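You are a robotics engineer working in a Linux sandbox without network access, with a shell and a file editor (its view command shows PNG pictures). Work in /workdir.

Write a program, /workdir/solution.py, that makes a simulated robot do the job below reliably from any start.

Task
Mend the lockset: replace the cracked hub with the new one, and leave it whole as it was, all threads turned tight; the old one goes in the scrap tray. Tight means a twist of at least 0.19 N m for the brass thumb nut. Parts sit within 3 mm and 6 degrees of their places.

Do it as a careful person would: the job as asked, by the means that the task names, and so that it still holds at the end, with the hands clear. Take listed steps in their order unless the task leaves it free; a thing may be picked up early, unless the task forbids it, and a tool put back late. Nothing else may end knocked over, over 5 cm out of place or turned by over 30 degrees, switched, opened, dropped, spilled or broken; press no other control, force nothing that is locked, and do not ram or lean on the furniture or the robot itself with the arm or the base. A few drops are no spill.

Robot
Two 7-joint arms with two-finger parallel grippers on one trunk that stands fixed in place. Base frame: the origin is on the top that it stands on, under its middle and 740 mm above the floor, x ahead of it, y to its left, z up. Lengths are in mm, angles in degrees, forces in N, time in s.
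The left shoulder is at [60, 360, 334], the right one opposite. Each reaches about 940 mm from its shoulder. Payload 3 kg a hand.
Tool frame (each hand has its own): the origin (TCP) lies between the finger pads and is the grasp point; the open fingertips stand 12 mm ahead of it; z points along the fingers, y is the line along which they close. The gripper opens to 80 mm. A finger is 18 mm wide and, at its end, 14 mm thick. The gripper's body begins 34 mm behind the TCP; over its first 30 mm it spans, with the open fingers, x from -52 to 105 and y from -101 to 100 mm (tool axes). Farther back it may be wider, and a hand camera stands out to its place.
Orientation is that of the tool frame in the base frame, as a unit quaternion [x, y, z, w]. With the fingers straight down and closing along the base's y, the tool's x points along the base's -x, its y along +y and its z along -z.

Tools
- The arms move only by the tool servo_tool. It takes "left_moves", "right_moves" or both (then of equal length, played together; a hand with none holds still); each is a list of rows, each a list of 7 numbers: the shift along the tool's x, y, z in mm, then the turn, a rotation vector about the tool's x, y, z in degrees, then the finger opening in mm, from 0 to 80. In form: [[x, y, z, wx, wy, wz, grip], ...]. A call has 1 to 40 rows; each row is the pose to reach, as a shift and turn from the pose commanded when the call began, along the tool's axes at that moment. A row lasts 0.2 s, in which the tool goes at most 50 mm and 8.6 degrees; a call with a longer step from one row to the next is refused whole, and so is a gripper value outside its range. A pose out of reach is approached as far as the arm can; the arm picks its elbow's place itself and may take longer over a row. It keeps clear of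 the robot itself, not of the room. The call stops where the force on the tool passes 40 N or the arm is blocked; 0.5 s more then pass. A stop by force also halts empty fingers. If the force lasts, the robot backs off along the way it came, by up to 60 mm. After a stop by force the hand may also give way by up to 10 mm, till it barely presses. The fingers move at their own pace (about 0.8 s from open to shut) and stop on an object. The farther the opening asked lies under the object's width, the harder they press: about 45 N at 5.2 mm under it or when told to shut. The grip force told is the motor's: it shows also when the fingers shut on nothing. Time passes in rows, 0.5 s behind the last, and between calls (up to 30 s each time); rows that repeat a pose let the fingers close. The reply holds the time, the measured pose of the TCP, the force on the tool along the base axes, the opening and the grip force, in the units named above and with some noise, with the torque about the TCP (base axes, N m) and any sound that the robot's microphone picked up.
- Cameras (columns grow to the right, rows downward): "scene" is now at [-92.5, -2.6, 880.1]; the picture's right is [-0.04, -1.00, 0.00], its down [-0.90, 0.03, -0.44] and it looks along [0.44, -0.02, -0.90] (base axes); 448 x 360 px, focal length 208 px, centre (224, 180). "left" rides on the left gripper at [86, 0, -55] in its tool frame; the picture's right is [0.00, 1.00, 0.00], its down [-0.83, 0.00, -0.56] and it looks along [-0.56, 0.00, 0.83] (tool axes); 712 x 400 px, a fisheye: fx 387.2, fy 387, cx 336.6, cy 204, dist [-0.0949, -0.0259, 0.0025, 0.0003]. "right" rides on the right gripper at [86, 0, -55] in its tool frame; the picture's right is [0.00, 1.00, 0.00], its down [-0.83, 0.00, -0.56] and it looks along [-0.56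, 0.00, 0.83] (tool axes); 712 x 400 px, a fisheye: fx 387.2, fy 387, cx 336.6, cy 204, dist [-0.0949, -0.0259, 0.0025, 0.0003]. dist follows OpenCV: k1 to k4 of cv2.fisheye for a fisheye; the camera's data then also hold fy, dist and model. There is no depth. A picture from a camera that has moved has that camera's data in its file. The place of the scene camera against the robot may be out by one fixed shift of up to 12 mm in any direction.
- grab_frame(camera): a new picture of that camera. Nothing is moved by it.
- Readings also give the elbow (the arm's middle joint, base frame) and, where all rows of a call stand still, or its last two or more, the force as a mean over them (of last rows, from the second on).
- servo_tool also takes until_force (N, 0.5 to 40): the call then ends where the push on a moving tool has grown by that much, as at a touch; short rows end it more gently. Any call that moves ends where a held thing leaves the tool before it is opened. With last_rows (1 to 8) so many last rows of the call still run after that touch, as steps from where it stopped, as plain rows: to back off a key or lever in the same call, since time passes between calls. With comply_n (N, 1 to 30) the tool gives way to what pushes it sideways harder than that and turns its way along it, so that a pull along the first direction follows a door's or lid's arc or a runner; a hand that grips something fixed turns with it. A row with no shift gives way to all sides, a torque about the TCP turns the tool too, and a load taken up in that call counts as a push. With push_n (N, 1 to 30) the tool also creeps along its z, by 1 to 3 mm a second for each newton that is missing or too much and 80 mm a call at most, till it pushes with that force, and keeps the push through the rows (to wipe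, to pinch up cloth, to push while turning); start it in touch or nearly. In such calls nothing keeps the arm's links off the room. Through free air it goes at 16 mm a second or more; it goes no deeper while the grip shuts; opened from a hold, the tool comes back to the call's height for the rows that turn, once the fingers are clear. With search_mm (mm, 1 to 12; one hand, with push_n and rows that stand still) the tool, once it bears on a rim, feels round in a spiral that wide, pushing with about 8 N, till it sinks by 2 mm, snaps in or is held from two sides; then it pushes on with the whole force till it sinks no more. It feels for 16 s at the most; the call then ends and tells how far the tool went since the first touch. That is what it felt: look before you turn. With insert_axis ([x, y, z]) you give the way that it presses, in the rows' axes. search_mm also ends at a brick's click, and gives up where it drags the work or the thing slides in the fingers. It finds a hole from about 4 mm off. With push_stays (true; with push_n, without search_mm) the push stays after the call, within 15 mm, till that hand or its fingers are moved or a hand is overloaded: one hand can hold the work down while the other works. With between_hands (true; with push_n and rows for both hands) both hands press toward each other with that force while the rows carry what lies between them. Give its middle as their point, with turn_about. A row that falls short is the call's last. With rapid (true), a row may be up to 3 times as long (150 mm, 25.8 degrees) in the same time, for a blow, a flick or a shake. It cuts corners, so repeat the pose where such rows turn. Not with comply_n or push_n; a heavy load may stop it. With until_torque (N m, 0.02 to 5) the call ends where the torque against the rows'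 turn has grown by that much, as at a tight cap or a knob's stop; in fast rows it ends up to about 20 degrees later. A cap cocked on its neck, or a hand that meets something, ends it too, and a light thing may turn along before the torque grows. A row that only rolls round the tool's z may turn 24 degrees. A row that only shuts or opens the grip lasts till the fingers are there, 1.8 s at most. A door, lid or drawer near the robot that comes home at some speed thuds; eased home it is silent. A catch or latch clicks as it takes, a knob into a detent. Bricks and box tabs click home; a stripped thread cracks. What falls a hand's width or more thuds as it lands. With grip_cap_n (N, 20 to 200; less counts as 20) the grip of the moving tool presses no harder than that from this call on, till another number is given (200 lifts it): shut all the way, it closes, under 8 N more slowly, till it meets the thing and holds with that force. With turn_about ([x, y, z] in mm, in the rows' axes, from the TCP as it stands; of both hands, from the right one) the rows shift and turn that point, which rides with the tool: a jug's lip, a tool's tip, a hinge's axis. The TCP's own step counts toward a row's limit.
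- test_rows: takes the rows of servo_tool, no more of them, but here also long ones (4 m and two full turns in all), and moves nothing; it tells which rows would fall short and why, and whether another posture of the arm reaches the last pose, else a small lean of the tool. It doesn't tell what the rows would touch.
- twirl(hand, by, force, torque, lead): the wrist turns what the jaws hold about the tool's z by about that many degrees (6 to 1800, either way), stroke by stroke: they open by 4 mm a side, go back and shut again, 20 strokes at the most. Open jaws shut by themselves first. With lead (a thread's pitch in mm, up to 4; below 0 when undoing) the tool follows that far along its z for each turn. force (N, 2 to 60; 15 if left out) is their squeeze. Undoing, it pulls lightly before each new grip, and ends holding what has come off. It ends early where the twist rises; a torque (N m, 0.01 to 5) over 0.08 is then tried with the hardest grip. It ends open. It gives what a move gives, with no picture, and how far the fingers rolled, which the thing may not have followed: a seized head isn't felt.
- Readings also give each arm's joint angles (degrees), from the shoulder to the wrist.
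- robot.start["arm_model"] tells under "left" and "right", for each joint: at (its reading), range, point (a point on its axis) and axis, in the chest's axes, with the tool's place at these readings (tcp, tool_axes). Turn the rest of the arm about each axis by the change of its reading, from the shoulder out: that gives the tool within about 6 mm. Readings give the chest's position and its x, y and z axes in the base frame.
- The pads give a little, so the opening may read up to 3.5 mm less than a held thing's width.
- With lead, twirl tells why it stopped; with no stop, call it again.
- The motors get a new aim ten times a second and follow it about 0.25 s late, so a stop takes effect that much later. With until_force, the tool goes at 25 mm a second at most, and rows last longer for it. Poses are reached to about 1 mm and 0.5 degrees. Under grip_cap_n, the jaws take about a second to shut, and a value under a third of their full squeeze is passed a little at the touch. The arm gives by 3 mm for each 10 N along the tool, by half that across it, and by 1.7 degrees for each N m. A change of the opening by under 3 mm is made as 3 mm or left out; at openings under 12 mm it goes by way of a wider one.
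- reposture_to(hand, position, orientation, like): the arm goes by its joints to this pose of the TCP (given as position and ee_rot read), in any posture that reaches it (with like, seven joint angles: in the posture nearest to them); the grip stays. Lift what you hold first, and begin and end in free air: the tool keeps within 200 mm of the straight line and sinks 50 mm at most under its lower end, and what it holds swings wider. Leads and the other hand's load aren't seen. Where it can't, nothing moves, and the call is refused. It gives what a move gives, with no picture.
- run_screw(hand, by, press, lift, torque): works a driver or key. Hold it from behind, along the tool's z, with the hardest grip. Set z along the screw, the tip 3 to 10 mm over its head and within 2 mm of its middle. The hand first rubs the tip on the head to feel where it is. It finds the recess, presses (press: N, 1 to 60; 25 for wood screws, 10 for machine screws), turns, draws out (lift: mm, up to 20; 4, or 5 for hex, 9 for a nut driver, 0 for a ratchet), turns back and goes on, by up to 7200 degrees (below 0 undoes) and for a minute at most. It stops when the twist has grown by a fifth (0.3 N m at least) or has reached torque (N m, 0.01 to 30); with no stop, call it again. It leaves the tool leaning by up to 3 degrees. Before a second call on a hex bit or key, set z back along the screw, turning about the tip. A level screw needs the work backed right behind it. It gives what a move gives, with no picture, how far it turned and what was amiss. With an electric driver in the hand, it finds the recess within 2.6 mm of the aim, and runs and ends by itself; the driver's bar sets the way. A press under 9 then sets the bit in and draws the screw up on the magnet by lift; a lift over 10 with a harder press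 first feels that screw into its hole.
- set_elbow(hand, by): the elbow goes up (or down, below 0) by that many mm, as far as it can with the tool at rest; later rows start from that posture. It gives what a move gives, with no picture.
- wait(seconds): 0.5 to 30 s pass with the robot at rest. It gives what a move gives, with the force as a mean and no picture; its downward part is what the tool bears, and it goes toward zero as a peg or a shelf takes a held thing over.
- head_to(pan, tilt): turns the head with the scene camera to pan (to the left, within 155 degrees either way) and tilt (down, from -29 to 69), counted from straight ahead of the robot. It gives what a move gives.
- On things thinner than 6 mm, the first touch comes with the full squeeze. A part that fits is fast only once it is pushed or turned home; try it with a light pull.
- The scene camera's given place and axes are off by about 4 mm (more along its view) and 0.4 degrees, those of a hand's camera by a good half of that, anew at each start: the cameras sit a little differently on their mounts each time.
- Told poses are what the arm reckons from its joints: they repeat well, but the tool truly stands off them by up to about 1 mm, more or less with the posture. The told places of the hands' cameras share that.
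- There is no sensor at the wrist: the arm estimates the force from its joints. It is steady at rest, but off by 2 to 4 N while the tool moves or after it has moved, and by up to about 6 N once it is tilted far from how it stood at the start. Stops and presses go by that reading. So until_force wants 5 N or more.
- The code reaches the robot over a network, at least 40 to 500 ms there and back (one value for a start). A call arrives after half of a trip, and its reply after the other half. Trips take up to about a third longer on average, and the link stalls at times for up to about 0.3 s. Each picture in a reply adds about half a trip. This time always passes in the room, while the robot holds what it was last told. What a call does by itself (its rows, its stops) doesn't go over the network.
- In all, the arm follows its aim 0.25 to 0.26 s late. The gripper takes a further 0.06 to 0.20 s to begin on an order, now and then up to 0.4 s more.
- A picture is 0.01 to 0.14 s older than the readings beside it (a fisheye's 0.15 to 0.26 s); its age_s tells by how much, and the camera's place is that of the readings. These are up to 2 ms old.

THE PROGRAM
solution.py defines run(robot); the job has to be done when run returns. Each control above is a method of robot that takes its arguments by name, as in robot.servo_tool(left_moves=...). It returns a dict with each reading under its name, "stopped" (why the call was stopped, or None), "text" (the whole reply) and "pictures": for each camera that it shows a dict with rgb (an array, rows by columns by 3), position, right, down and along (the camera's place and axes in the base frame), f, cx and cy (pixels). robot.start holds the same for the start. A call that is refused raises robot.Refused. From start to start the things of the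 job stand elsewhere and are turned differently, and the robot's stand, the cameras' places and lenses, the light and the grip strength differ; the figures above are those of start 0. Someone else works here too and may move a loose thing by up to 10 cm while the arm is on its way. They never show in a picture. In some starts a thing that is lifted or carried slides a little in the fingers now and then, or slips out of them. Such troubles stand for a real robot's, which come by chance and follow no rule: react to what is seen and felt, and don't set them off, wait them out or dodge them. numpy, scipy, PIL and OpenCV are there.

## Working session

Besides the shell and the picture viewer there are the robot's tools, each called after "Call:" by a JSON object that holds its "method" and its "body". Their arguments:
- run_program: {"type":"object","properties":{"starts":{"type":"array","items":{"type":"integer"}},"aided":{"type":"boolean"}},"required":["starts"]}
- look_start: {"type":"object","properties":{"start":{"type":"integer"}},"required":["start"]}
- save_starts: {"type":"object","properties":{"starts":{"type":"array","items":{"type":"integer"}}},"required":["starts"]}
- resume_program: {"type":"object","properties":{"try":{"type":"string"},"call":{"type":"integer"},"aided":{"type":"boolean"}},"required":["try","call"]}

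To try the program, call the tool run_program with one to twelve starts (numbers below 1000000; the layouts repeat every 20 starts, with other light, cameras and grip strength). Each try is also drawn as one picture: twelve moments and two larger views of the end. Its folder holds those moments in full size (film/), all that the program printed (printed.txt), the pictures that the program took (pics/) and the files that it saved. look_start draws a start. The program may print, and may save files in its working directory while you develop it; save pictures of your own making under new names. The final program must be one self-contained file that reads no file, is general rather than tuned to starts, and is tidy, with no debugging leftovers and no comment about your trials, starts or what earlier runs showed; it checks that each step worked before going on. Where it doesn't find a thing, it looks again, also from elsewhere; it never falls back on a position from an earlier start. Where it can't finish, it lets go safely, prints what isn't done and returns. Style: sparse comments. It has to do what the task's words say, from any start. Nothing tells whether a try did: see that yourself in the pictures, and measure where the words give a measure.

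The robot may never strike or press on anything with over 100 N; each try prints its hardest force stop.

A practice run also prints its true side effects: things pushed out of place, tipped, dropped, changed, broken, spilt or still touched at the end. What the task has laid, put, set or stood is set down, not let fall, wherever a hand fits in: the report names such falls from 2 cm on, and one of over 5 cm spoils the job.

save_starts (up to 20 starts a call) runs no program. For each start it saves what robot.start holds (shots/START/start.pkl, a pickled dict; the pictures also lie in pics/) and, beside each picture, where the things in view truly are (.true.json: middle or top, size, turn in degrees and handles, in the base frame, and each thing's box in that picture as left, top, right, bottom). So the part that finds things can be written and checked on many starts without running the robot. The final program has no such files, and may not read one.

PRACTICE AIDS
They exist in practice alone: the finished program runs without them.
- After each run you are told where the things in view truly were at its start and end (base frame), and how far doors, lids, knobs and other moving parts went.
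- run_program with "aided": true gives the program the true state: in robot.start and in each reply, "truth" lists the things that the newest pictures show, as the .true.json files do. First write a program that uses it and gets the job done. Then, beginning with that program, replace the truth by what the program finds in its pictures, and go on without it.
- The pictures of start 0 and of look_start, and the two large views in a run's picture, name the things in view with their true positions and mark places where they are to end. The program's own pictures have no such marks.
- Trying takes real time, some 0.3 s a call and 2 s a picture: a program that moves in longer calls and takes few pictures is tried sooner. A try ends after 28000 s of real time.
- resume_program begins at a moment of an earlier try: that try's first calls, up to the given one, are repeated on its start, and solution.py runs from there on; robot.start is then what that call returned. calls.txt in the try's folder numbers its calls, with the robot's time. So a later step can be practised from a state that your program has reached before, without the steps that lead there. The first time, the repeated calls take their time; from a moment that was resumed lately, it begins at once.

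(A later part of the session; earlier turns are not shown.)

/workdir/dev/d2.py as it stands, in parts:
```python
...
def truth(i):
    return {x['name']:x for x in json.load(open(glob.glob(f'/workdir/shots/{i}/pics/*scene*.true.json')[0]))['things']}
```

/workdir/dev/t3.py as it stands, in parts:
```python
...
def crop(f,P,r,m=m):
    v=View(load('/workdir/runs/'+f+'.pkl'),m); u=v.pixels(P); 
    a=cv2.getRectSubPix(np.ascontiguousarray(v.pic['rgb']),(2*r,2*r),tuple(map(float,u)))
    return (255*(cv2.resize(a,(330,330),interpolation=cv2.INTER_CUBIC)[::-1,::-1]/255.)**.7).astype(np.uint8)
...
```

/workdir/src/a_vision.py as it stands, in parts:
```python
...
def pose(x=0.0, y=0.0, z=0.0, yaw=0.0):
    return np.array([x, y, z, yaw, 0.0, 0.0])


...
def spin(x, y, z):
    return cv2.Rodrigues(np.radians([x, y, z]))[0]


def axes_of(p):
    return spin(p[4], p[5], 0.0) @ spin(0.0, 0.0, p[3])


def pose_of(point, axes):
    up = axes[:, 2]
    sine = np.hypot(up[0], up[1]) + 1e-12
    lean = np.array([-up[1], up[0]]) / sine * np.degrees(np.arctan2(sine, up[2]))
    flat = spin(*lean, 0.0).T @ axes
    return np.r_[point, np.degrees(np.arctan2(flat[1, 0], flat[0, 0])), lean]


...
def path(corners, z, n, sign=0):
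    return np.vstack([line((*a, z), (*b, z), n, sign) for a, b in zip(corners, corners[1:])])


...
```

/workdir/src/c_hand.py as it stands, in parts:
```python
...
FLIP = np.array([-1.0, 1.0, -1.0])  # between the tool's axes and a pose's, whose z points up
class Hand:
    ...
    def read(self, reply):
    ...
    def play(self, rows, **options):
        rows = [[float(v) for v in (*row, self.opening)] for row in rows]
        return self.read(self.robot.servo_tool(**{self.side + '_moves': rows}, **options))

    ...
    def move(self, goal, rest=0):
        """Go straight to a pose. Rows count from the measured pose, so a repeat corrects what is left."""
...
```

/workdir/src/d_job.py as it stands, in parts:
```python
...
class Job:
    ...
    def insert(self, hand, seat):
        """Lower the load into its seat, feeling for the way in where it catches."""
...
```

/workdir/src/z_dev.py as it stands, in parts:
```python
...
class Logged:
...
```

```bash
cd /workdir; sed -n 106,114p runs/011_start5/printed.txt | cut -c1-220; echo; sed -n 378,430p runs/011_start5/printed.txt | cut -c1-200; cat runs/011_start5/calls.txt | sed -n 83,88p | cut -c1-300
```

```text
[80] 163s r twirl  {'force': 30, 'by': -900, 'lead': -0.8} [361.4   8.8  67.6 -71.2   0.2   0.1] j7 -194 F [0.9, -0.5, -0.3] w 23.6 30.1 it has come off its thread and is still held 
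[81] 164s r servo 3 {'until_force': 20} [360.9   8.9  77.8 -71.2   0.2   0.1] j7 -195 F [1.4, -0.2, -0.6] w 23.6 36.9  
[82] 165s r servo 1  [361.6   8.5  84.8 -71.2   0.2   0.1] j7 -196 F [1.5, -1.7, -0.9] w 23.6 36.7  
[83] 168s r servo 13  [ 343.2  -20.3   84.8 -170.1    0.1   -0.1] j7 -106 F [1.3, 0.5, 0.2] w 23.6 38.1  
[84] 171s r servo 13  [325.4 -49.5  85.6  89.9  -0.1  -0.1] j7 -22 F [1.1, -0.5, -2.0] w 23.6 37.6  
[85] 175s r servo 14 {'until_force': 9} [324.7 -49.5  26.3  89.8  -0.1  -0.1] j7 -7 F [0.3, -0.7, 0.4] w 23.5 37.9 stopped in row 14 (right hand): the force on the tool passed its limit at 40 N (the readings are from aft
  * touch [-0.79 -0.04 -0.2  -0.13 -0.08 -0.08]
[86] 176s r servo 1  [325.1 -49.5  26.4  89.9  -0.1  -0.1] j7 -7 F [0.2, -0.7, 0.5] w 33.5 0.1  
=== STEP 5 strip ['nut'] after call 86

[302] 560s r servo 1  [ 290.3  132.4   60.  -125.6   -0.3    0.3] j7 -132 F [1.6, -1.0, -1.0] w 33.5 0.0  
[303] 567s r twirl  {'force': 30, 'by': 90, 'torque': 0.28, 'lead': 0.8} [290.4 132.3  59.7 144.5   0.    0.5] j7 -53 F [0.7, -0.2, -1.0] w 37.7 0.0  
[304] 568s r servo 3  [ 290.1  132.4   60.1 -155.    -0.2    0.1] j7 -107 F [0.2, -1.0, 0.0] w 32.7 0.1  
[305] 575s r servo 17 {'until_torque': 0.26} [290.2 132.4  59.9 147.7  -0.2   0.3] j7 -56 F [1.2, -0.6, -0.5] w 23.6 37.9 stopped in row 17 (right hand): the torque grew by the amount asked;  
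[306] 576s r servo 1  [290.2 132.4  59.9 147.7  -0.2   0.3] j7 -56 F [1.1, -0.6, -0.7] w 33.5 0.0  
[307] 578s r servo 2  [289.7 132.4  85.5 147.7  -0.3   0.2] j7 -58 F [1.0, -0.5, -1.8] w 33.5 0.1  
[308] 580s r servo 10  [290.7 132.3  84.2  89.6   0.    0.3] j7 -7 F [1.4, 0.0, -0.1] w 33.5 0.0  
[309] PIC right hub [325, 39, 35] -90 0; cover [325, 72, 49] -91 0; rose [326, 199, 18] -90 0; knob [426, 370, 57] -90 0; nut [290, 132, 52] -81 0; nut [361, 9, 50] -95 0; tray [343, -146, 23] 46 0
  * confirm nut [290.66 135.4   43.    -0.05   0.     0.  ] [-0.07  2.82  0.    0.    0.    0.  ] 0.66
Trying again: the nut does not sit as it should.
[310] 582s r servo 3  [290.8 132.5  85.3  90.2   0.1  -0.2] j7 -7 F [1.2, 0.1, -0.4] w 33.5 0.1  
[311] PIC right hub [325, 39, 35] -90 0; cover [325, 72, 49] -91 0; rose [326, 199, 18] -90 0; knob [426, 370, 57] -90 0; nut [290, 132, 52] -81 0; nut [361, 9, 50] -95 0; tray [343, -146, 23] 46 0
  * locate nut [290.62 135.3   43.    -0.05   0.     0.  ] [-0.11  2.71  0.    0.    0.    0.  ] 0.63
[312] 583s r servo 1  [290.6 136.3  77.1  90.2   0.1  -0.2] j7 -6 F [1.0, -0.4, 0.6] w 33.5 0.0  
[313] 584s r servo 1  [291.  134.6  74.6  89.7   0.    0.3] j7 -6 F [0.5, -0.4, -0.2] w 33.5 0.0  
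[314] 585s r servo 4 {'until_force': 10} [291.  134.6  57.5  89.7   0.    0.3] j7 -5 F [0.6, -1.1, 0.5] w 33.5 0.1  
[315] 586s r servo 1  [290.3 134.6  57.7  89.7   0.    0.3] j7 -5 F [-1.9, -1.4, 0.5] w 23.8 37.9  
[316] 587s r servo 5 {'until_torque': 0.2} [291.8 134.1  57.3  54.4  -0.1   0.5] j7 25 F [-0.8, -0.6, 0.1] w 23.8 38.6 stopped in row 3 (right hand): the torque grew by the amount asked;  
[317] 588s r servo 1  [291.9 134.1  57.3  55.   -0.1   0.4] j7 25 F [0.6, -0.8, 0.0] w 32.8 0.2  
[318] 596s r twirl  {'force': 30, 'by': 90, 'torque': 0.28, 'lead': 0.8} [292.5 130.9  57.8 -35.3  -0.1   0.1] j7 102 F [0.8, 0.4, -0.8] w 37.8 0.0  
[319] 597s r servo 3  [292.  131.1  58.1  25.5  -0.1   0.2] j7 50 F [1.1, 0.4, -1.4] w 32.8 0.1  
[320] 602s r servo 17 {'until_torque': 0.26} [291.9 130.5  57.7 -35.4  -0.    0.3] j7 102 F [-1.2, -4.3, 0.8] w 23.6 37.9  
[321] 606s r servo 14  [292.3 130.9  58.3 -97.7   0.    0.5] j7 -160 F [1.5, -1.2, 0.2] w 32.7 0.0  
[322] 609s r servo 13 {'until_torque': 0.2} [290.6 131.4  57.1  -3.6   0.    0.5] j7 74 F [-4.0, 0.1, 0.8] w 23.6 37.9  
[323] 613s r servo 13  [291.8 131.2  56.8 -94.3  -0.2   0.4] j7 -164 F [0.3, -0.9, -0.4] w 32.7 0.1  
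[324] 618s r servo 13 {'until_torque': 0.2} [290.9 131.3  56.1  -3.4   0.    0.3] j7 73 F [-2.2, 1.6, -0.7] w 23.6 37.9  
[325] 621s r servo 13  [292.3 130.8  57.1 -94.6  -0.1   0.5] j7 -164 F [1.0, -1.0, 0.1] w 32.7 0.1  
[326] 625s r servo 13 {'until_torque': 0.2} [290.5 131.3  56.6  -3.7   0.    0.6] j7 73 F [-2.8, 1.6, 0.6] w 23.6 38.2  
[327] 629s r servo 13  [292.6 131.1  57.  -95.3  -0.3   0.3] j7 -163 F [1.1, -1.0, 0.0] w 32.7 0.0  
[328] 631s r servo 13 {'until_torque': 0.2} [ 290.8  131.3   56.7 -174.3   -0.     0.5] j7 -91 F [0.0, -1.5, 0.3] w 23.6 37.8 stopped in row 5 (right hand): the torque grew by the amount asked;  
[329] 632s r servo 1  [ 290.8  131.3   56.6 -174.2   -0.     0.3] j7 -91 F [0.4, -0.6, -1.0] w 32.7 0.0  
[330] 644s r twirl  {'force': 30, 'by': 90, 'torque': 0.28, 'lead': 0.8} [291.  131.1  56.4 176.    0.    0.5] j7 -82 F [0.9, -0.5, -0.2] w 37.8 0.1 the twist at the wrist rose to the torque asked for
[331] 646s r servo 1  [291.  131.1  56.4 176.    0.    0.5] j7 -82 F [0.7, -0.5, -0.1] w 32.8 0.0  
[332] 647s r servo 2  [291.2 130.7  85.1 176.    0.    0.5] j7 -85 F [1.5, -1.3, -1.1] w 32.8 0.1  
[333] 650s r servo 13  [290.8 136.1  85.3  89.8   0.2  -0. ] j7 -8 F [1.1, -0.2, -0.9] w 32.8 0.1  
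[334] PIC right hub [326, 38, 35] -90 0; cover [326, 71, 48] -91 0; rose [327, 199, 18] -90 0; knob [427, 370, 57] -90 0; nut [290, 131, 50] -80 0; nut [361, 9, 50] -95 0; tray [343, -145, 23] 46 0
  * confirm nut [290.83 131.88  43.    -0.05   0.     0.  ] [ 0.2  -3.42  0.    0.    0.    0.  ] 0.94
Trying again: the nut does not sit as it should.
[335] 652s r servo 3  [290.5 134.8  85.1  89.9   0.2  -0. ] j7 -8 F [1.7, -0.2, -0.8] w 32.8 0.0  
[336] PIC right hub [326, 38, 35] -90 0; cover [326, 71, 48] -91 0; rose [327, 199, 18] -90 0; knob [427, 370, 57] -90 0; nut [290, 131, 50] -80 0; nut [361, 9, 50] -95 0; tray [343, -145, 23] 46 0
  * locate nut [291.02 132.26  43.    -0.05   0.     0.  ] [ 0.4  -3.03  0.    0.    0.    0.  ] 0.96
[337] 652s r servo 1  [290.7 133.   76.9  89.9  -0.4  -0.1] j7 -8 F [1.5, -0.3, 0.2] w 32.8 0.0  
[338] 653s r servo 1  [290.7 131.7  75.   89.9   0.2  -0. ] j7 -8 F [1.5, 0.4, 0.2] w 32.8 0.1  
[339] 655s r servo 4 {'until_force': 10} [290.7 132.   57.8  89.9   0.2  -0. ] j7 -6 F [0.9, -0.6, -0.3] w 32.8 0.2  
[340] 656s r servo 1  [290.5 132.   57.9  89.8   0.2  -0. ] j7 -6 F [0.7, 0.1, -0.1] w 23.6 38.4  
[341] 657s r servo 5 {'until_torque': 0.2} [290.2 131.7  57.7  81.9   0.2  -0. ] j7 1 F [-1.9, -2.2, 0.5] w 23.6 38.0 stopped in row 2 (right hand): the torque grew by the amount asked;  
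[342] 658s r servo 1  [290.3 131.7  57.7  82.5   0.1  -0.1] j7 0 F [0.5, -0.6, 0.2] w 33.5 0.1  
[343] 670s r twirl  {'force': 30, 'by': 90, 'torque': 0.28, 'lead': 0.8} [290.3 132.1  57.5  77.7   0.2  -0. ] j7 4 F [0.7, -0.7, -0.3] w 37.7 0.0 the twist at the wrist rose to the torque asked for 
[344] 671s r servo 1  [290.3 132.1  57.4  77.7   0.2  -0. ] j7 4 F [0.6, -0.7, -0.2] w 32.7 0.2  
[345] 672s r servo 2  [290.4 131.6  84.9  77.7   0.2  -0. ] j7 2 F [-0.7, -0.1, 0.2] w 32.7 0.2  
[346] 674s r servo 4  [291.  132.5  84.4  89.7   0.2  -0. ] j7 -8 F [1.2, 0.4, -0.5] w 32.7 0.1  
[347] PIC right hub [327, 38, 35] -89 0; cover [326, 71, 48] -90 0; rose [327, 199, 18] -90 0; knob [427, 370, 57] -90 0; nut [290, 131, 50] -85 0; nut [362, 9, 50] -94 0; tray [343, -145, 23] 46 0
  * confirm nut [290.54 131.49  43.    -0.05   0.     0.  ] [-0.48 -0.77  0.    0.    0.    0.  ] 0.96
83 167.9 s servo_tool
84 171.3 s servo_tool
85 174.7 s servo_tool
86 175.7 s servo_tool
87 177.0 s servo_tool
88 177.9 s servo_tool
```

```bash
cd /workdir; for i in 3 4 5 6 7 8 9; do echo "#### $i"; grep -E '^  \* (hold|search)' runs/011_start$i/printed.txt | sed 's/  */ /g' | cut -c1-130; grep -E '^  \* locate' runs/011_start$i/printed.txt | sed 's/[][]/ /g' | awk '{n=NF; dx=$(n-6); dy=$(n-5); if (dx*dx+dy*dy>6 || $n<0.55) print}' | sed 's/  */ /g' | cut -c1-120; done
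```

```text
#### 3
 * search new hub [279.59 -17.34 12. 70.29 0. 0. ] 0.87
 * hold new hub [ 0.99 0.74 0. -0.47 0. 0. ] 0.58 [-2.05 0.69 1.15 0.19 -0.44 -5.82] 0.6
 * hold lever [-0.14 0.56 0. 0.01 0. 0. ] 0.73 [-0.06 0.54 -0.12 -0.04 -0.03 0.01] 0.72
 * hold cover [ 0.03 0.69 0. -0.1 0. 0. ] 0.76 [-0.12 0.72 0.25 -0.18 -0.13 -0.2 ] 0.76
 * hold nut [ 0.31 -0.04 0. 0. 0. 0. ] 0.95 [ 0.42 -0.05 -0.07 0. 0.21 -0.86] 0.95
 * hold nut [0.36 0.17 0. 0. 0. 0. ] 0.91 [ 0.49 0.16 -0.11 -0. 0.01 -0.65] 0.91
 * hold rose [ 0.5 -0.05 0. 0. 0. 0. ] 0.93 [ 0.38 -0.1 0.11 -0. 0.35 0.04] 0.96
 * hold knob [ 0.07 -0.47 0. 0. 0. 0. ] 0.44 [ 1.26 0.95 0.4 0.17 -1.26 1.29] 0.66
 * locate cover 374.42 120.14 40. -0.02 0. 0. -0.5 0.83 0. -0.07 0. 0. 0.45
 * locate new hub 279.91 -17.33 12. 69.01 0. 0. 0.32 0. 0. -1.28 0. 0. 0.52
#### 4
 * search new hub [255.71 56.6 12. -54.13 0. 0. ] 0.88
 * hold new hub [-0.2 -0.84 0. -1.67 0. 0. ] 0.73 [ 0.28 -0.73 -0.25 0.21 1.31 -0.94] 0.75
 * hold lever [ 0.07 -0.45 0. -0.76 0. 0. ] 0.69 [-1.82 -0.72 1.32 -0.89 -0.29 1.75] 0.85
 * hold cover [-0.5 0.13 0. 0.2 0. 0. ] 0.31 [-1.31 -0.6 -0.03 -0.03 0.58 0.21] 0.4
 * hold cover [ 0.66 0.25 0. -0.05 0. 0. ] 0.74 [ 0.61 0.28 0.06 -0.07 -0.05 -0.22] 0.76
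 * hold nut [ 0.1 -0.29 0. 0. 0. 0. ] 0.95 [ 0.46 -0.3 -0.28 -0. 0.15 -0.56] 0.95
 * hold nut [-0.41 -0.48 0. 0. 0. 0. ] 0.87 [ 0.75 -0.61 -0.88 0.01 0.45 -0.51] 0.95
 * hold rose [-0.46 -0.65 0. 0. 0. 0. ] 0.59 [ 0.53 -0.52 -0.95 -0.02 0.21 0.16] 0.96
 * hold knob [0.58 0.8 0. 0. 0. 0. ] 0.66 [-0.28 0.97 1.49 -0.06 0.19 0.28] 0.74
 * locate cover 245.99 220.67 12. -0.27 0. 0. -5.81 0.31 0. -0.04 0. 0. 0.93
 * locate lock 379.71 218.12 0. -0.05 0. 0. 3.49 -1.35 0. -0.14 0. 0. 0.78
 * locate cover 243.7 220.28 12. -0.37 0. 0. -8.32 -0.43 0. -0.14 0. 0. 0.94
 * locate nut 482.7 121.08 12. -0.81 0. 0. 3.2 -1.42 0. 0. 0. 0. 0.99
 * locate nut 416.14 159.95 43. -0.05 0. 0. -0.06 3.13 0. 0. 0. 0. 0.59
 * locate nut 301.11 339.39 12. -0.4 0. 0. 3.53 -1.83 0. 0. 0. 0. 0.95
#### 5
 * search new hub [220.18 -61.31 12. -50.98 0. 0. ] 0.88
 * hold new hub [ 0.13 -0.52 0. 1.09 0. 0. ] 0.73 [-0.02 -0.55 0.13 0.98 0.13 0.31] 0.74
 * hold lever [0.08 0.05 0. 0.02 0. 0. ] 0.6 [ 0.84 -0.17 -0.94 -0.43 -0.03 -0.07] 0.89
 * hold cover [ 0.26 -0.44 0. -0.23 0. 0. ] 0.74 [ 0.09 -0.48 0.23 -0.2 0.02 0.12] 0.74
 * hold nut [ 0.33 -0.39 0. 0. 0. 0. ] 0.94 [ 0.66 -0.4 -0.25 -0.01 -0.29 -0.52] 0.96
 * hold nut [ 0.86 -0.45 0. 0. 0. 0. ] 0.96 [ 1. -0.45 -0.12 -0.01 -0.23 -0.36] 0.96
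 * hold rose [ 0.55 -0.36 0. 0. 0. 0. ] 0.99 [ 0.92 -0.4 -0.31 0. 0.01 0.13] 1.0
 * hold knob [ 1.07 -0.83 0. 0. 0. 0. ] 0.75 [-0.01 -0.76 1.11 -0.04 0.09 0.94] 0.55
 * locate nut 290.62 135.3 43. -0.05 0. 0. -0.11 2.71 0. 0. 0. 0. 0.63
 * locate nut 291.02 132.26 43. -0.05 0. 0. 0.4 -3.03 0. 0. 0. 0. 0.96
#### 6
 * search new hub [345. -60.45 12. -8.87 0. 0. ] 0.87
 * hold new hub [ 0.37 -0.06 0. -0.1 0. 0. ] 0.63 [-0.28 -0.13 0.33 0.72 0.68 -0.81] 0.71
 * hold lever [-0.3 0.03 0. -0.25 0. 0. ] 0.67 [ 0.36 0.02 -0.77 -0.45 -0.23 -0.28] 0.76
 * hold cover [0.83 0.41 0. 0.01 0. 0. ] 0.73 [ 0.75 0.42 0.11 -0. -0.02 0.06] 0.71
 * search nut [328.43 -67.49 12. 0.16 0. 0. ] 0.93
 * hold nut [ 0.35 -0.24 0. 0. 0. 0. ] 0.95 [ 0.38 -0.27 -0.02 -0. 0.15 -0.87] 0.96
 * hold nut [ 0.03 -0.39 0. 0. 0. 0. ] 0.85 [ 1.11 -0.39 -0.81 0. 0.12 -1.14] 0.92
 * search nut [411.8 8.3 43. 0.26 0. 0. ] 0.76
 * hold rose [ 0.13 -0.41 0. 0. 0. 0. ] 0.72 [ 0.94 -0.29 -0.75 -0.01 0.16 0.09] 0.94
 * hold knob [0.95 0.96 0. 0. 0. 0. ] 0.78 [0.52 0.96 0.89 0.11 0.12 0.42] 0.78
 * locate lock 375.97 68.58 0. 0.29 0. 0. 0.52 -0.78 0. 0.31 0. 0. 0.52
 * locate nut 423.09 -37.99 12. 0.16 0. 0. -3.73 12.51 0. 0. 0. 0. 0.01
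 * locate nut 340.52 134. 43. 0.26 0. 0. 0.3 4.49 0. 0. 0. 0. 0.42
 * locate nut 411.77 6.84 43. 0.26 0. 0. 0.34 -2.64 0. 0. 0. 0. 0.95
#### 7
 * search new hub [320.89 -2.11 12. -72.41 0. 0. ] 0.81
 * hold new hub [-0.85 -0.26 0. 0.16 0. 0. ] 0.47 [-1.21 -0.2 0.53 -0.33 -0.36 0.33] 0.57
 * hold lever [-0.16 0.16 0. -0.27 0. 0. ] 0.64 [-1.52 0.03 0.85 -0.05 0.02 1.65] 0.72
 * hold cover [ 0.38 0.07 0. -0.17 0. 0. ] 0.68 [ 0.36 -0.04 -0. 0.04 0.2 -0.12] 0.68
 * hold nut [ 1.1 -0.85 0. 0. 0. 0. ] 0.88 [ 1.45 -0.88 -0.3 0.01 0.15 -1.02] 0.9
 * hold nut [ 0.31 -0.84 0. 0. 0. 0. ] 0.81 [ 0.98 -0.88 -0.58 -0.01 0.18 -0.94] 0.85
 * hold rose [-0.69 -0.71 0. 0. 0. 0. ] 0.62 [ 0.21 -0.57 -0.83 -0.02 0.28 0.06] 0.99
 * hold knob [ 0.31 -0.26 0. 0. 0. 0. ] 0.79 [-0.37 -0.22 0.88 0.1 -0.02 -0. ] 0.83
#### 8
 * search new hub [323.51 -12.41 12. 4.46 0. 0. ] 0.88
 * hold new hub [ 0.59 -0.76 0. 1.15 0. 0. ] 0.61 [ 0.78 -0.8 -0.06 1.07 0.86 -0.47] 0.77
 * hold lever [-0.09 -0.41 0. -0.09 0. 0. ] 0.52 [-1.75 -0.82 0.81 -0.21 -0.09 2.25] 0.9
 * hold cover [ 0.24 -0.51 0. 0.12 0. 0. ] 0.78 [ 0.23 -0.66 -0.01 0.18 0.14 0.06] 0.77
 * hold nut [ 0.19 -1.22 0. 0. 0. 0. ] 0.93 [ 0.77 -1.26 -0.46 -0.01 0.58 -1.07] 0.98
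 * hold nut [ 0.62 -1.03 0. 0. 0. 0. ] 0.92 [ 0.93 -1.05 -0.24 0.01 -0.15 -0.28] 0.96
 * hold rose [-0.14 -1.08 0. 0. 0. 0. ] 0.9 [ 0.42 -1.11 -0.51 -0.04 0.11 0.28] 0.99
 * hold knob [ 1.05 -0.45 0. 0. 0. 0. ] 0.75 [ 0.18 -0.34 1.12 0.03 -0.05 0.27] 0.71
#### 9
 * search new hub [335.11 96.58 12. 15.86 0. 0. ] 0.75
 * hold new hub [ 0.46 -0.42 0. -0.76 0. 0. ] 0.62 [ 0.34 -0.56 0.07 -0.21 0.51 -0.17] 0.65
 * hold lever [-0.39 0.05 0. 0.02 0. 0. ] 0.61 [-2.31 -0.43 1.35 -0.11 -0.01 2.05] 0.72
 * hold cover [ 0.62 -0.83 0. -0.12 0. 0. ] 0.71 [ 0.55 -0.85 0.13 -0.04 0.07 -0.1 ] 0.66
 * hold nut [ 0.03 -0.21 0. 0. 0. 0. ] 0.81 [ 0.55 -0.26 -0.48 -0.01 0.48 -0.96] 0.9
 * hold nut [-0.54 0. 0. 0. 0. 0. ] 0.7 [ 0.75 -0.13 -1.04 -0. 0.07 -0.49] 0.87
 * hold rose [-0.66 -0.48 0. 0. 0. 0. ] 0.72 [-0.05 -0.54 -0.65 -0.02 0.47 0.11] 0.96
 * hold knob [ 0.81 -0.82 0. 0. 0. 0. ] 0.81 [ 0.23 -0.77 0.97 -0.09 -0.12 0.1 ] 0.88
 * locate lock 374.72 222.39 0. -0.08 0. 0. -0.01 0.22 0. 0.25 0. 0. 0.52
```

```bash
cd /workdir; cat dev/d2.py; ls runs/011_start2/pics | tail -8; ls runs/010_start1/pics | head -40 | tr '\n' ' '; ls runs/011_start2 runs/011_start2/film
```

```text
import sys, pickle, json, glob, time
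from PIL import Image
exec(open('/workdir/src/a_vision.py').read()); exec(open('/workdir/src/b_parts.py').read())
np.set_printoptions(precision=2, suppress=True, linewidth=200)
R='/workdir/runs/'
def load(f):
    if f.endswith('.pkl'): return list(pickle.load(open(f, 'rb'))['pictures'].values())[0]
    p = json.load(open(f[:-4] + '.json')); p['rgb'] = np.array(Image.open(f).convert('RGB')); return p
def overlay(v, shape, size=(400,330), pad=12, gam=0.7):
    uv = v.pixels(shape[:, :3]); uv = uv[v.sees(uv)]
    if not len(uv): return np.zeros((size[1], size[0], 3), np.uint8)
    lo = np.maximum(uv.min(0) - pad, 0).astype(int); hi = np.minimum(uv.max(0) + pad, v.image.shape[1::-1]).astype(int)
    im = (255 * (np.asarray(v.picture['rgb'])[lo[1]:hi[1], lo[0]:hi[0]] / 255.) ** gam).astype(np.uint8)
    zoom = min(size[0] / im.shape[1], size[1] / im.shape[0])
    im = cv2.resize(im, None, fx=zoom, fy=zoom, interpolation=cv2.INTER_CUBIC)
    for p in ((uv - lo + .5) * zoom - .5): cv2.circle(im, tuple(np.round(p * 4).astype(int)), 4, (0, 255, 0), -1, cv2.LINE_AA, 2)
    if 'dist' in v.picture: im = np.ascontiguousarray(im[::-1, ::-1])
    o = np.zeros((size[1], size[0], 3), np.uint8); im = im[:size[1], :size[0]]; o[:im.shape[0], :im.shape[1]] = im
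    return o
def sheet(ims, cols, f='/workdir/v/a.png'):
    ims = list(ims); ims += [np.zeros_like(ims[0])] * (-len(ims) % cols)
    Image.fromarray(np.vstack([np.hstack(ims[k:k + cols]) for k in range(0, len(ims), cols)])).save(f)
def truth(i):
    return {x['name']:x for x in json.load(open(glob.glob(f'/workdir/shots/{i}/pics/*scene*.true.json')[0]))['things']}
285_right.json
285_right.png
287_right.json
287_right.png
290_right.json
290_right.png
293_right.json
293_right.png
000_left.json 000_left.png 000_right.json 000_right.png 000_scene.json 000_scene.png 002_scene.json 002_scene.png 004_left.json 004_left.png 007_left.json 007_left.png 009_left.json 009_left.png 011_left.json 011_left.png 014_left.json 014_left.png 017_left.json 017_left.png 019_left.json 019_left.png 022_left.json 022_left.png 033_left.json 033_left.png 036_left.json 036_left.png 038_left.json 038_left.png 041_left.json 041_left.png 043_left.json 043_left.png 046_left.json 046_left.png 048_left.json 048_left.png 051_left.json 051_left.png runs/011_start2:
calls.txt
film
film.png
pics
printed.txt
solution.py
state0.pkl
state1.pkl
state10.pkl
state11.pkl
state12.pkl
state2.pkl
state3.pkl
state4.pkl
state5.pkl
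state6.pkl
state7.pkl
state8.pkl
state9.pkl

runs/011_start2/film:
00_0s.png
01_20s.png
02_41s.png
03_68s.png
04_90s.png
05_119s.png
06_141s.png
07_195s.png
08_254s.png
09_317s.png
10_374s.png
11_441s.png
```

```bash
cd /workdir; ls runs/010_start1/pics | tr '\n' ' ' | sed 's/[0-9]*_[a-z]*.json //g'; echo; ls runs/011_start2/pics | tail -16 | tr '\n' ' '; grep -nE 'PIC|left the|Trying' runs/010_start1/printed.txt | cut -c1-170 | sed -n 8,16p; python - <<'E'
from PIL import Image
import numpy as np
fs=['runs/011_start2/pics/283_right.png','runs/011_start2/pics/285_right.png','runs/010_start1/pics/033_left.png','runs/010_start1/pics/036_left.png']
import os
ims=[np.array(Image.open(f).convert('RGB'))[::-1,::-1] if os.path.exists(f) else np.zeros((400,712,3),np.uint8) for f in fs]
Image.fromarray(np.vstack([np.hstack(ims[:2]),np.hstack(ims[2:])])).save('v/a.png')
E
```

```text
000_left.png 000_right.png 000_scene.png 002_scene.png 004_left.png 007_left.png 009_left.png 011_left.png 014_left.png 017_left.png 019_left.png 022_left.png 033_left.png 036_left.png 038_left.png 041_left.png 043_left.png 046_left.png 048_left.png 051_left.png 053_left.png 056_left.png 058_left.png 060_left.png 063_left.png 065_left.png 068_left.png 070_left.png 073_left.png 075_left.png 082_left.png 085_left.png 087_left.png 089_left.png 092_left.png 094_left.png 096_left.png 099_left.png 101_left.png 106_left.png 112_left.png 118_left.png 121_left.png 123_left.png 125_left.png 127_left.png 130_left.png 132_left.png 134_left.png 136_left.png 139_left.png 141_left.png 143_left.png 145_left.png 148_left.png 150_left.png 152_left.png 154_left.png 157_left.png 159_left.png 161_left.png 163_left.png 166_left.png 168_left.png 170_left.png 172_left.png 174_left.png 177_left.png 179_left.png 181_left.png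 183_left.png 185_left.png 188_left.png 190_left.png 192_left.png 194_left.png 196_left.png 199_left.png 201_left.png 203_left.png 205_left.png 209_left.png 214_left.png 217_left.png 219_left.png 221_left.png 223_left.png 225_left.png 227_left.png 230_left.png 233_left.png 235_left.png 237_left.png 240_left.png 243_left.png 245_left.png 247_left.png 249_left.png 252_left.png 254_left.png 256_left.png 259_left.png 261_left.png 264_left.png 266_left.png 269_left.png 271_left.png 274_left.png 276_left.png 278_left.png 280_left.png 282_left.png 286_left.png 288_left.png 291_left.png 293_left.png 295_left.png 297_left.png 300_left.png 302_left.png 304_left.png 306_left.png 308_left.png 310_left.png 312_left.png 314_left.png 317_left.png 319_left.png 321_left.png 323_left.png 325_left.png 327_left.png 329_left.png 331_left.png 333_left.png 336_left.png 
270_right.json 270_right.png 272_right.json 272_right.png 274_right.json 274_right.png 283_right.json 283_right.png 285_right.json 285_right.png 287_right.json 287_right.png 290_right.json 290_right.png 293_right.json 293_right.png 25:[16] PIC left hub [346, 214, 31] 4 0; cover [375, 70, 49] -90 0; rose [375, 38, 49] -90 0; knob [375, 38, 64] -90 0; nut [339, 131, 50] -90 0; nut [411, 9, 50] -90 0; 
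28:[18] PIC left hub [346, 214, 31] 4 0; cover [375, 70, 49] -90 0; rose [375, 38, 49] -90 0; knob [375, 38, 64] -90 0; nut [339, 131, 50] -90 0; nut [411, 9, 50] -90 0; 
36:[25] 35s l servo 8  [428.  211.9 137.   -0.3  -0.3  -0.1] j7 20 F [1.2, 0.6, 0.6] w 0.0 0.1 stopped in row 5 (left hand): the held thing left the tool;  
37:Trying again: the knob slipped out of the fingers.
40:[28] PIC left hub [346, 214, 31] 4 0; cover [375, 70, 49] -90 0; rose [375, 38, 49] -90 0; knob [537, 223, 28] -59 67; nut [339, 131, 50] -90 0; nut [411, 9, 50] -90 0
43:[30] PIC left hub [346, 214, 31] 4 0; cover [375, 70, 49] -90 0; rose [375, 38, 49] -90 0; knob [537, 223, 28] -59 67; nut [339, 131, 50] -90 0; nut [411, 9, 50] -90 0
51:[32] PIC left hub [346, 214, 31] 4 0; cover [375, 70, 49] -90 0; rose [375, 38, 49] -90 0; knob [537, 223, 28] -59 67; nut [339, 131, 50] -90 0; nut [411, 9, 50] -90 0
59:[34] PIC left hub [346, 214, 31] 4 0; cover [375, 70, 49] -90 0; rose [375, 38, 49] -90 0; knob [537, 223, 28] -59 67; nut [339, 131, 50] -90 0; nut [411, 9, 50] -90 0
67:[36] PIC left hub [346, 214, 31] 4 0; cover [375, 70, 49] -90 0; rose [375, 38, 49] -90 0; knob [537, 223, 28] -59 67; nut [339, 131, 50] -90 0; nut [411, 9, 50] -90 0
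```

View /workdir/v/a.png

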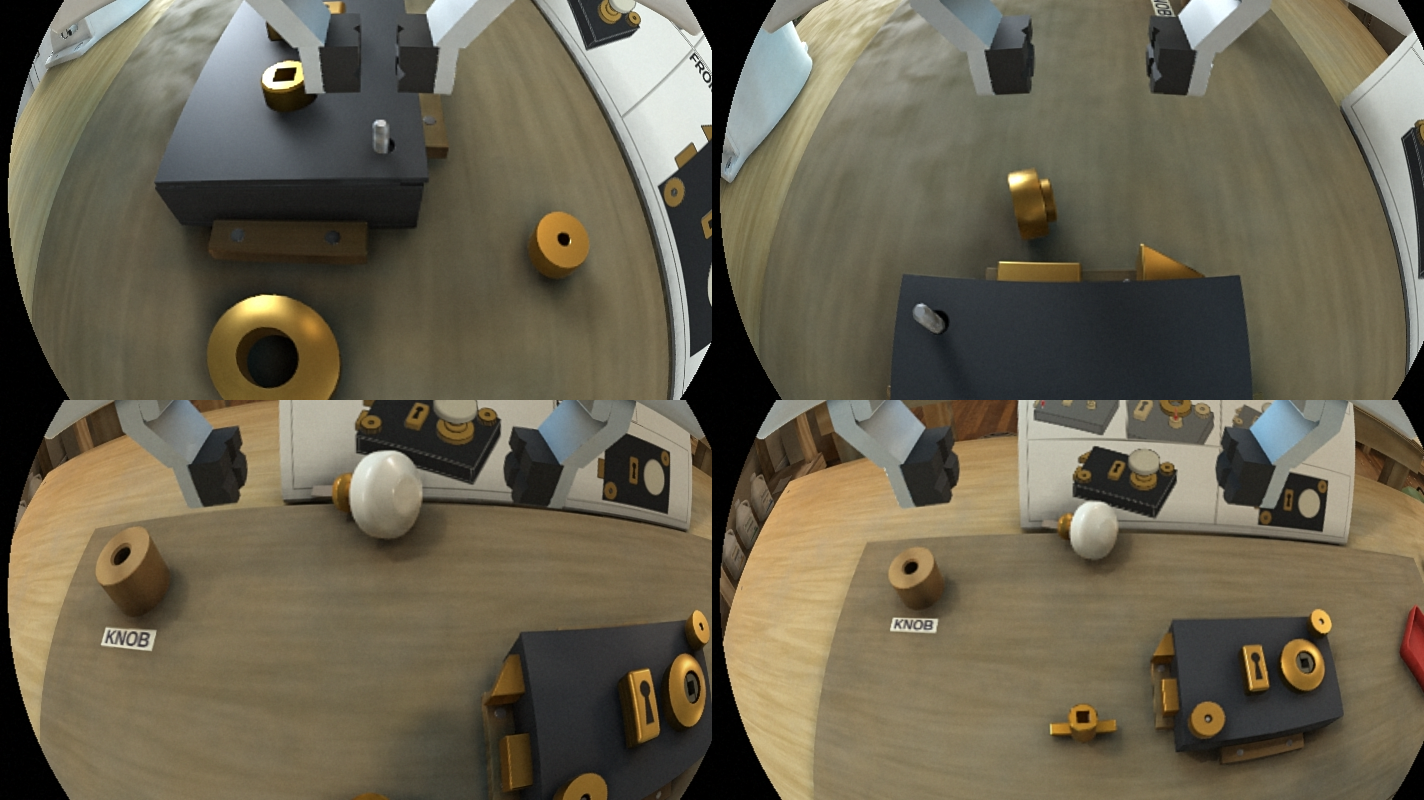

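View /workdir/runs/011_start2/film/11_441s.png

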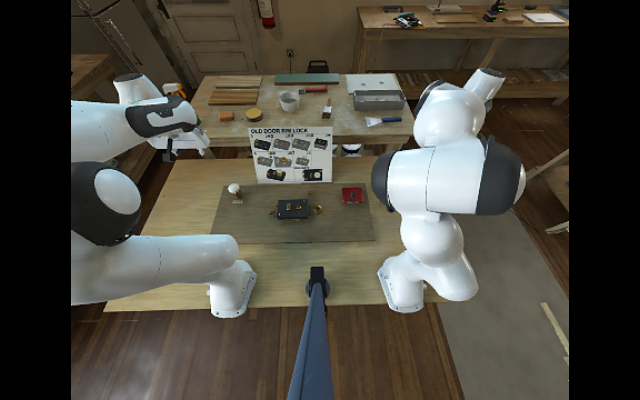

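```bash
cd /workdir; sed -i "/print('\\\\n' \* 1500/d" src/z_dev.py; tail -5 src/z_dev.py
cat > src/x_lean.py <<'E'

def run(robot):
    robot = Logged(robot)
    job = Job(robot); h = job.right
    print(robot.start['arm_model']['right']['range'])
    for lean in (0, 20, 30, 40, -30, -45, -55, -65):
        goal = pose_of(np.array([470., -450, 110]), axes_of(pose(yaw=90)) @ spin(0, lean, 0))
        h.opening = 30
        h.move(goal)
        if lean in (40, -55): robot.grab_frame(camera='scene')
        for far, step in ((None, 3),):
            n = 36
            way = axes_of(h.pose)[2] * FLIP * -step
            h.play([np.r_[way * k, 0, 0, 0] for k in range(1, n + 1)], until_force=7)
        print('LEAN', lean, 'touch at', h.pose)
        h.move(goal)
E
cat src/a_vision.py src/b_parts.py src/c_hand.py src/d_job.py src/z_dev.py src/x_lean.py > solution.py
```

```text
Job.__init__ = _restored
_run = run
def run(robot):
    _run(Logged(robot))
FIRST, LAST, STATE = 0, 99, None
```

Call:
{"method": "run_program", "body": {"starts": [4], "aided": true}}

```text
start 4: the program ran to its end; ended at 80 s after 26 calls; force stops 0; side effects: none; picture: runs/012_start4/film.png
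truly, at the start (base frame, mm): new hub middle [255.0, 56.0, 31.0], turned 36.0 degrees; lock cover middle [375.0, 220.0, 49.0], turned -90.0 degrees; knob rose middle [375.0, 188.0, 49.0], turned -90.0 degrees; porcelain door knob middle [375.0, 188.0, 64.0], turned -90.0 degrees; brass thumb nut middle [339.0, 281.0, 50.0], turned -90.0 degrees; brass thumb nut middle [411.0, 159.0, 50.0], turned -90.0 degrees; scrap tray top [382.0, -54.0, 16.0], turned -4.0 degrees; scrap tray middle [382.0, -54.0, 23.0], turned -4.0 degrees; lock leaflet middle [655.0, 220.0, 133.0], turned -90.0 degrees; lock case middle [375.0, 228.0, 34.0], turned -90.0 degrees; lock work board middle [375.0, 220.0, 24.0], turned -90.0 degrees; drop cloth middle [478.0, -340.0, 25.0], its own corners [[558.0, -437.0, 7.0], [511.0, -343.0, 1.0], [560.0, -262.0, 40.0], [396.0, -336.0, 3.0]], 16% lying open; wax tin middle [940.0, 460.0, 175.0], turned 90.0 degrees
truly, at the end (base frame, mm): new hub middle [255.0, 56.0, 31.0], turned 36.0 degrees; lock cover middle [375.0, 220.0, 49.0], turned -90.0 degrees; knob rose middle [375.0, 188.0, 49.0], turned -90.0 degrees; porcelain door knob middle [375.0, 188.0, 64.0], turned -90.0 degrees; brass thumb nut middle [339.0, 281.0, 50.0], turned -90.0 degrees; brass thumb nut middle [411.0, 159.0, 50.0], turned -90.0 degrees; scrap tray top [382.0, -54.0, 16.0], turned -4.0 degrees; drop cloth middle [477.0, -340.0, 21.0], its own corners [[555.0, -437.0, 9.0], [511.0, -342.0, 1.0], [559.0, -267.0, 40.0], [395.0, -335.0, 2.0]], 17% lying open; lock leaflet middle [655.0, 220.0, 133.0], turned -90.0 degrees; lock case middle [375.0, 228.0, 34.0], turned -90.0 degrees; lock work board middle [375.0, 220.0, 24.0], turned -90.0 degrees; scrap tray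 middle [382.0, -54.0, 23.0], turned -4.0 degrees; filler spreader middle [881.0, -307.0, 169.0], turned 95.0 degrees; wax tin middle [940.0, 460.0, 175.0], turned 90.0 degrees
til_force': 7} [ 471.2 -449.5   20.2   89.9  -39.9   -0.1] j7 -28 F [-2.0, -0.9, 3.5] w 29.6 0.1 stopped in row 32 (right hand): the force on the tool changed by as much as was asked;  
LEAN 40 touch at [ 471.2  -449.5    20.2    89.91  -39.95   -0.05]
[13] 41s r servo 2  [ 469.6 -450.6  108.9   90.   -39.8    0.1] j7 -38 F [-2.8, 0.1, 1.2] w 29.8 0.0  
[14] 44s r servo 9  [ 470.  -449.7  110.5   90.2   29.8    0.3] j7 -146 F [0.3, 1.0, -1.1] w 29.8 0.1  
[15] 51s r servo 36 {'until_force': 7} [ 470.6 -450.7   19.8   90.2   29.6    0.3] j7 -159 F [-0.9, -0.8, 3.8] w 29.6 0.0 stopped in row 32 (right hand): the force on the tool changed by as much as was asked;  
LEAN -30 touch at [ 470.6  -450.7    19.8    90.17   29.56    0.29]
[16] 52s r servo 3  [ 469.  -449.6  109.3   89.6   30.2    0.1] j7 -146 F [0.2, -1.0, -0.7] w 29.8 0.2  
[17] 53s r servo 2  [ 471.1 -449.3  110.4   90.2   44.7   -0.1] j7 -155 F [1.0, -0.9, 0.1] w 29.8 0.1  
[18] 60s r servo 36 {'until_force': 7} [ 471.1 -449.9   19.7   90.4   44.7   -0.2] j7 -165 F [-1.0, 1.4, 2.1] w 29.6 0.1 stopped in row 33 (right hand): the force on the tool changed by as much as was asked;  
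LEAN -45 touch at [ 471.1  -449.9    19.7    90.35   44.72   -0.2 ]
[19] 61s r servo 3  [ 469.3 -449.4  109.3   90.2   45.2   -0. ] j7 -156 F [1.0, 1.1, -0.1] w 29.8 0.1  
[20] 62s r servo 2  [ 470.  -450.4  109.9   89.6   55.1   -0.2] j7 -159 F [0.5, 0.6, 1.0] w 29.8 0.1  
[21] PIC scene hub [255, 56, 31] 36 0; cover [375, 220, 49] -90 0; rose [375, 188, 49] -90 0; knob [375, 188, 64] -90 0; nut [339, 281, 50] -90 0; nut [411, 159, 50] -90 0; tray [382, -54, 23] -4 0
[22] 69s r servo 36 {'until_force': 7} [ 470.9 -450.7   19.    89.7   55.2   -0.2] j7 -167 F [-1.1, 0.0, 4.9] w 29.6 0.1 stopped in row 33 (right hand): the force on the tool changed by as much as was asked;  
LEAN -55 touch at [ 470.9  -450.7    19.     89.73   55.2    -0.22]
[23] 71s r servo 3  [ 469.4 -449.2  109.5   90.    55.     0.3] j7 -159 F [0.8, -0.2, -1.0] w 29.8 0.1  
[24] 72s r servo 2  [ 470.4 -450.6  110.4   90.2   64.5    0.2] j7 -162 F [0.4, 1.2, -0.3] w 29.8 0.0  
[25] 79s r servo 36 {'until_force': 7} [ 471.  -449.9   18.    90.2   65.1    0. ] j7 -169 F [0.6, 0.0, 4.5] w 29.6 0.1 stopped in row 33 (right hand): the force on the tool changed by as much as was asked;  
LEAN -65 touch at [ 471.   -449.9    18.     90.19   65.11    0.02]
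[26] 80s r servo 3  [ 469.1 -449.4  109.3   89.9   64.6   -0.1] j7 -162 F [-0.4, 0.8, -0.8] w 29.8 0.2
```

```bash
cd /workdir; grep -E 'LEAN|^\[\[' runs/012_start4/printed.txt | cut -c1-200; python - <<'E'
from PIL import Image
import numpy as np, glob
fs=sorted(glob.glob('runs/012_start4/film/*'))
print(fs)
ims=[np.array(Image.open(f).convert('RGB').crop((300,60,560,300)).resize((650,600),Image.LANCZOS)) for f in (fs[5],fs[-2])]
Image.fromarray(np.hstack(ims)).save('v/a.png')
import sys; sys.path.insert(0,'dev')
exec(open('dev/d2.py').read())
for i in range(20):
    t=truth(i); c=t['lock cover']['centre'] if 'centre' in t['lock cover'] else None
    o=[(n,np.round(np.array(x.get('centre',[0,0,0]))-[c[0],c[1],0]).astype(int).tolist()) for n,x in t.items() if not any(k in n for k in ('lock','knob','nut','hub','tray')) and 'centre' in x and x['centre'][2]<100 and x['centre'][0]<800]
    print(i,np.round(c[:2]),o)
E
```

```text
[[-164.0, 164.0], [-99.0, 99.0], [-164.0, 164.0], [6.0, 174.0], [-164.0, 164.0], [-33.0, 179.0], [-209.0, 119.0]]
LEAN 0 touch at [ 470.4  -449.4    17.1    90.      0.08   -0.08]
LEAN 20 touch at [ 469.5  -450.8    19.4    89.92  -20.03   -0.15]
LEAN 30 touch at [ 470.9  -449.9    20.3    89.92  -30.18    0.19]
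LEAN 40 touch at [ 471.2  -449.5    20.2    89.91  -39.95   -0.05]
LEAN -30 touch at [ 470.6  -450.7    19.8    90.17   29.56    0.29]
LEAN -45 touch at [ 471.1  -449.9    19.7    90.35   44.72   -0.2 ]
LEAN -55 touch at [ 470.9  -450.7    19.     89.73   55.2    -0.22]
LEAN -65 touch at [ 471.   -449.9    18.     90.19   65.11    0.02]
['runs/012_start4/film/00_0s.png', 'runs/012_start4/film/01_11s.png', 'runs/012_start4/film/02_22s.png', 'runs/012_start4/film/03_31s.png', 'runs/012_start4/film/04_33s.png', 'runs/012_start4/film/05_40s.png', 'runs/012_start4/film/06_51s.png', 'runs/012_start4/film/07_60s.png', 'runs/012_start4/film/08_62s.png', 'runs/012_start4/film/09_69s.png', 'runs/012_start4/film/10_79s.png', 'runs/012_start4/film/11_80s.png']
0 [325. 170.] []
1 [375.  70.] []
2 [375. 120.] [('drop cloth', [104, -559, 25])]
3 [375. 120.] [('drop cloth', [103, -560, 25])]
4 [375. 220.] [('drop cloth', [103, -560, 25])]
5 [325.  70.] [('drop cloth', [104, -559, 25])]
6 [375.  70.] [('drop cloth', [103, -560, 25])]
7 [375. 170.] [('drop cloth', [103, -560, 25])]
8 [375. 170.] [('drop cloth', [103, -560, 25])]
9 [375. 220.] []
10 [325.  70.] [('drop cloth', [103, -560, 25])]
11 [375. 170.] [('drop cloth', [103, -560, 25])]
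12 [375. 120.] [('drop cloth', [103, -560, 25])]
13 [325. 170.] []
14 [325. 120.] []
15 [375. 170.] [('drop cloth', [103, -560, 25])]
16 [325. 120.] []
17 [375. 120.] []
18 [375. 120.] []
19 [375. 120.] [('drop cloth', [104, -559, 25])]
```

View /workdir/v/a.png

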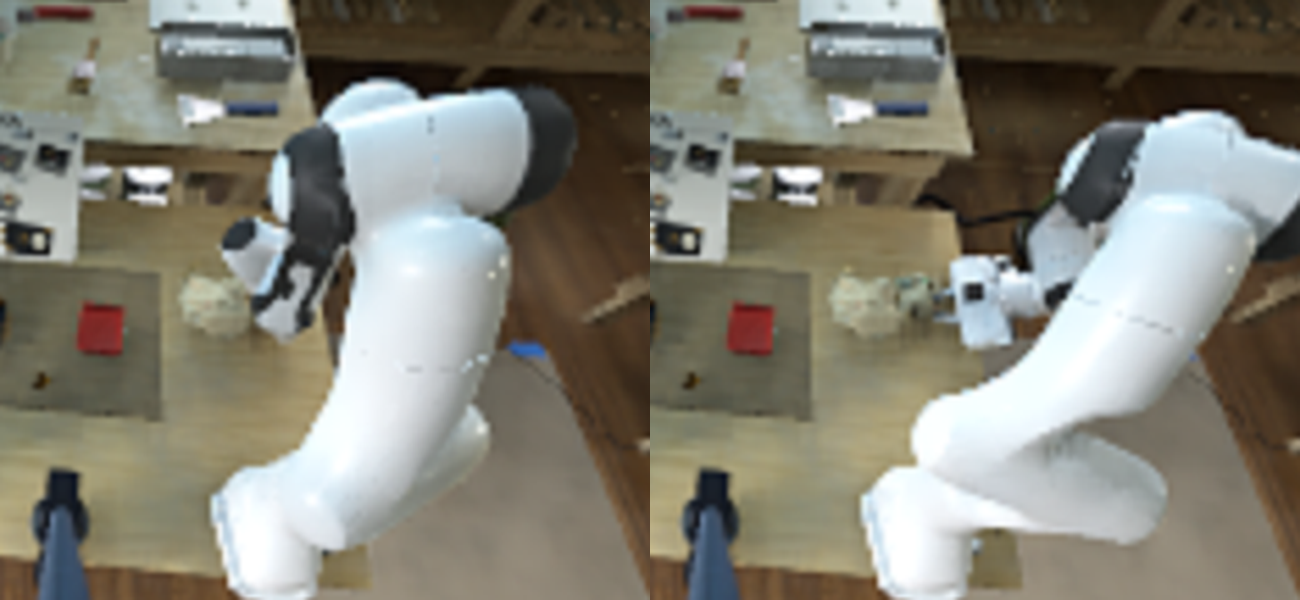

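```bash
cd /workdir; cat > src/x_lean.py <<'E'

def run(robot):
    robot = Logged(robot)
    job = Job(robot); h = job.right
    for yaw, lean in ((0, 0), (0, -45), (0, -55), (0, -65), (0, -75), (0, 0), (180, 0), (180, 30), (180, 38), (180, 46), (180, 55)):
        goal = pose_of(np.array([560., -370, 110]), axes_of(pose(yaw=yaw)) @ spin(0, lean, 0))
        h.opening = 30
        try: h.move(goal)
        except Failed as e: print('LEAN', lean, e); continue
        if lean or not yaw:
            way = axes_of(h.pose)[2] * FLIP * -3
            h.play([np.r_[way * k, 0, 0, 0] for k in range(1, 37)], until_force=7)
            print('LEAN', lean, 'touch at', h.pose)
            h.move(goal)
    print('\n'.join(['.'] * 3))
E
cat src/a_vision.py src/b_parts.py src/c_hand.py src/d_job.py src/z_dev.py src/x_lean.py > solution.py
```

```text
(no output)
```

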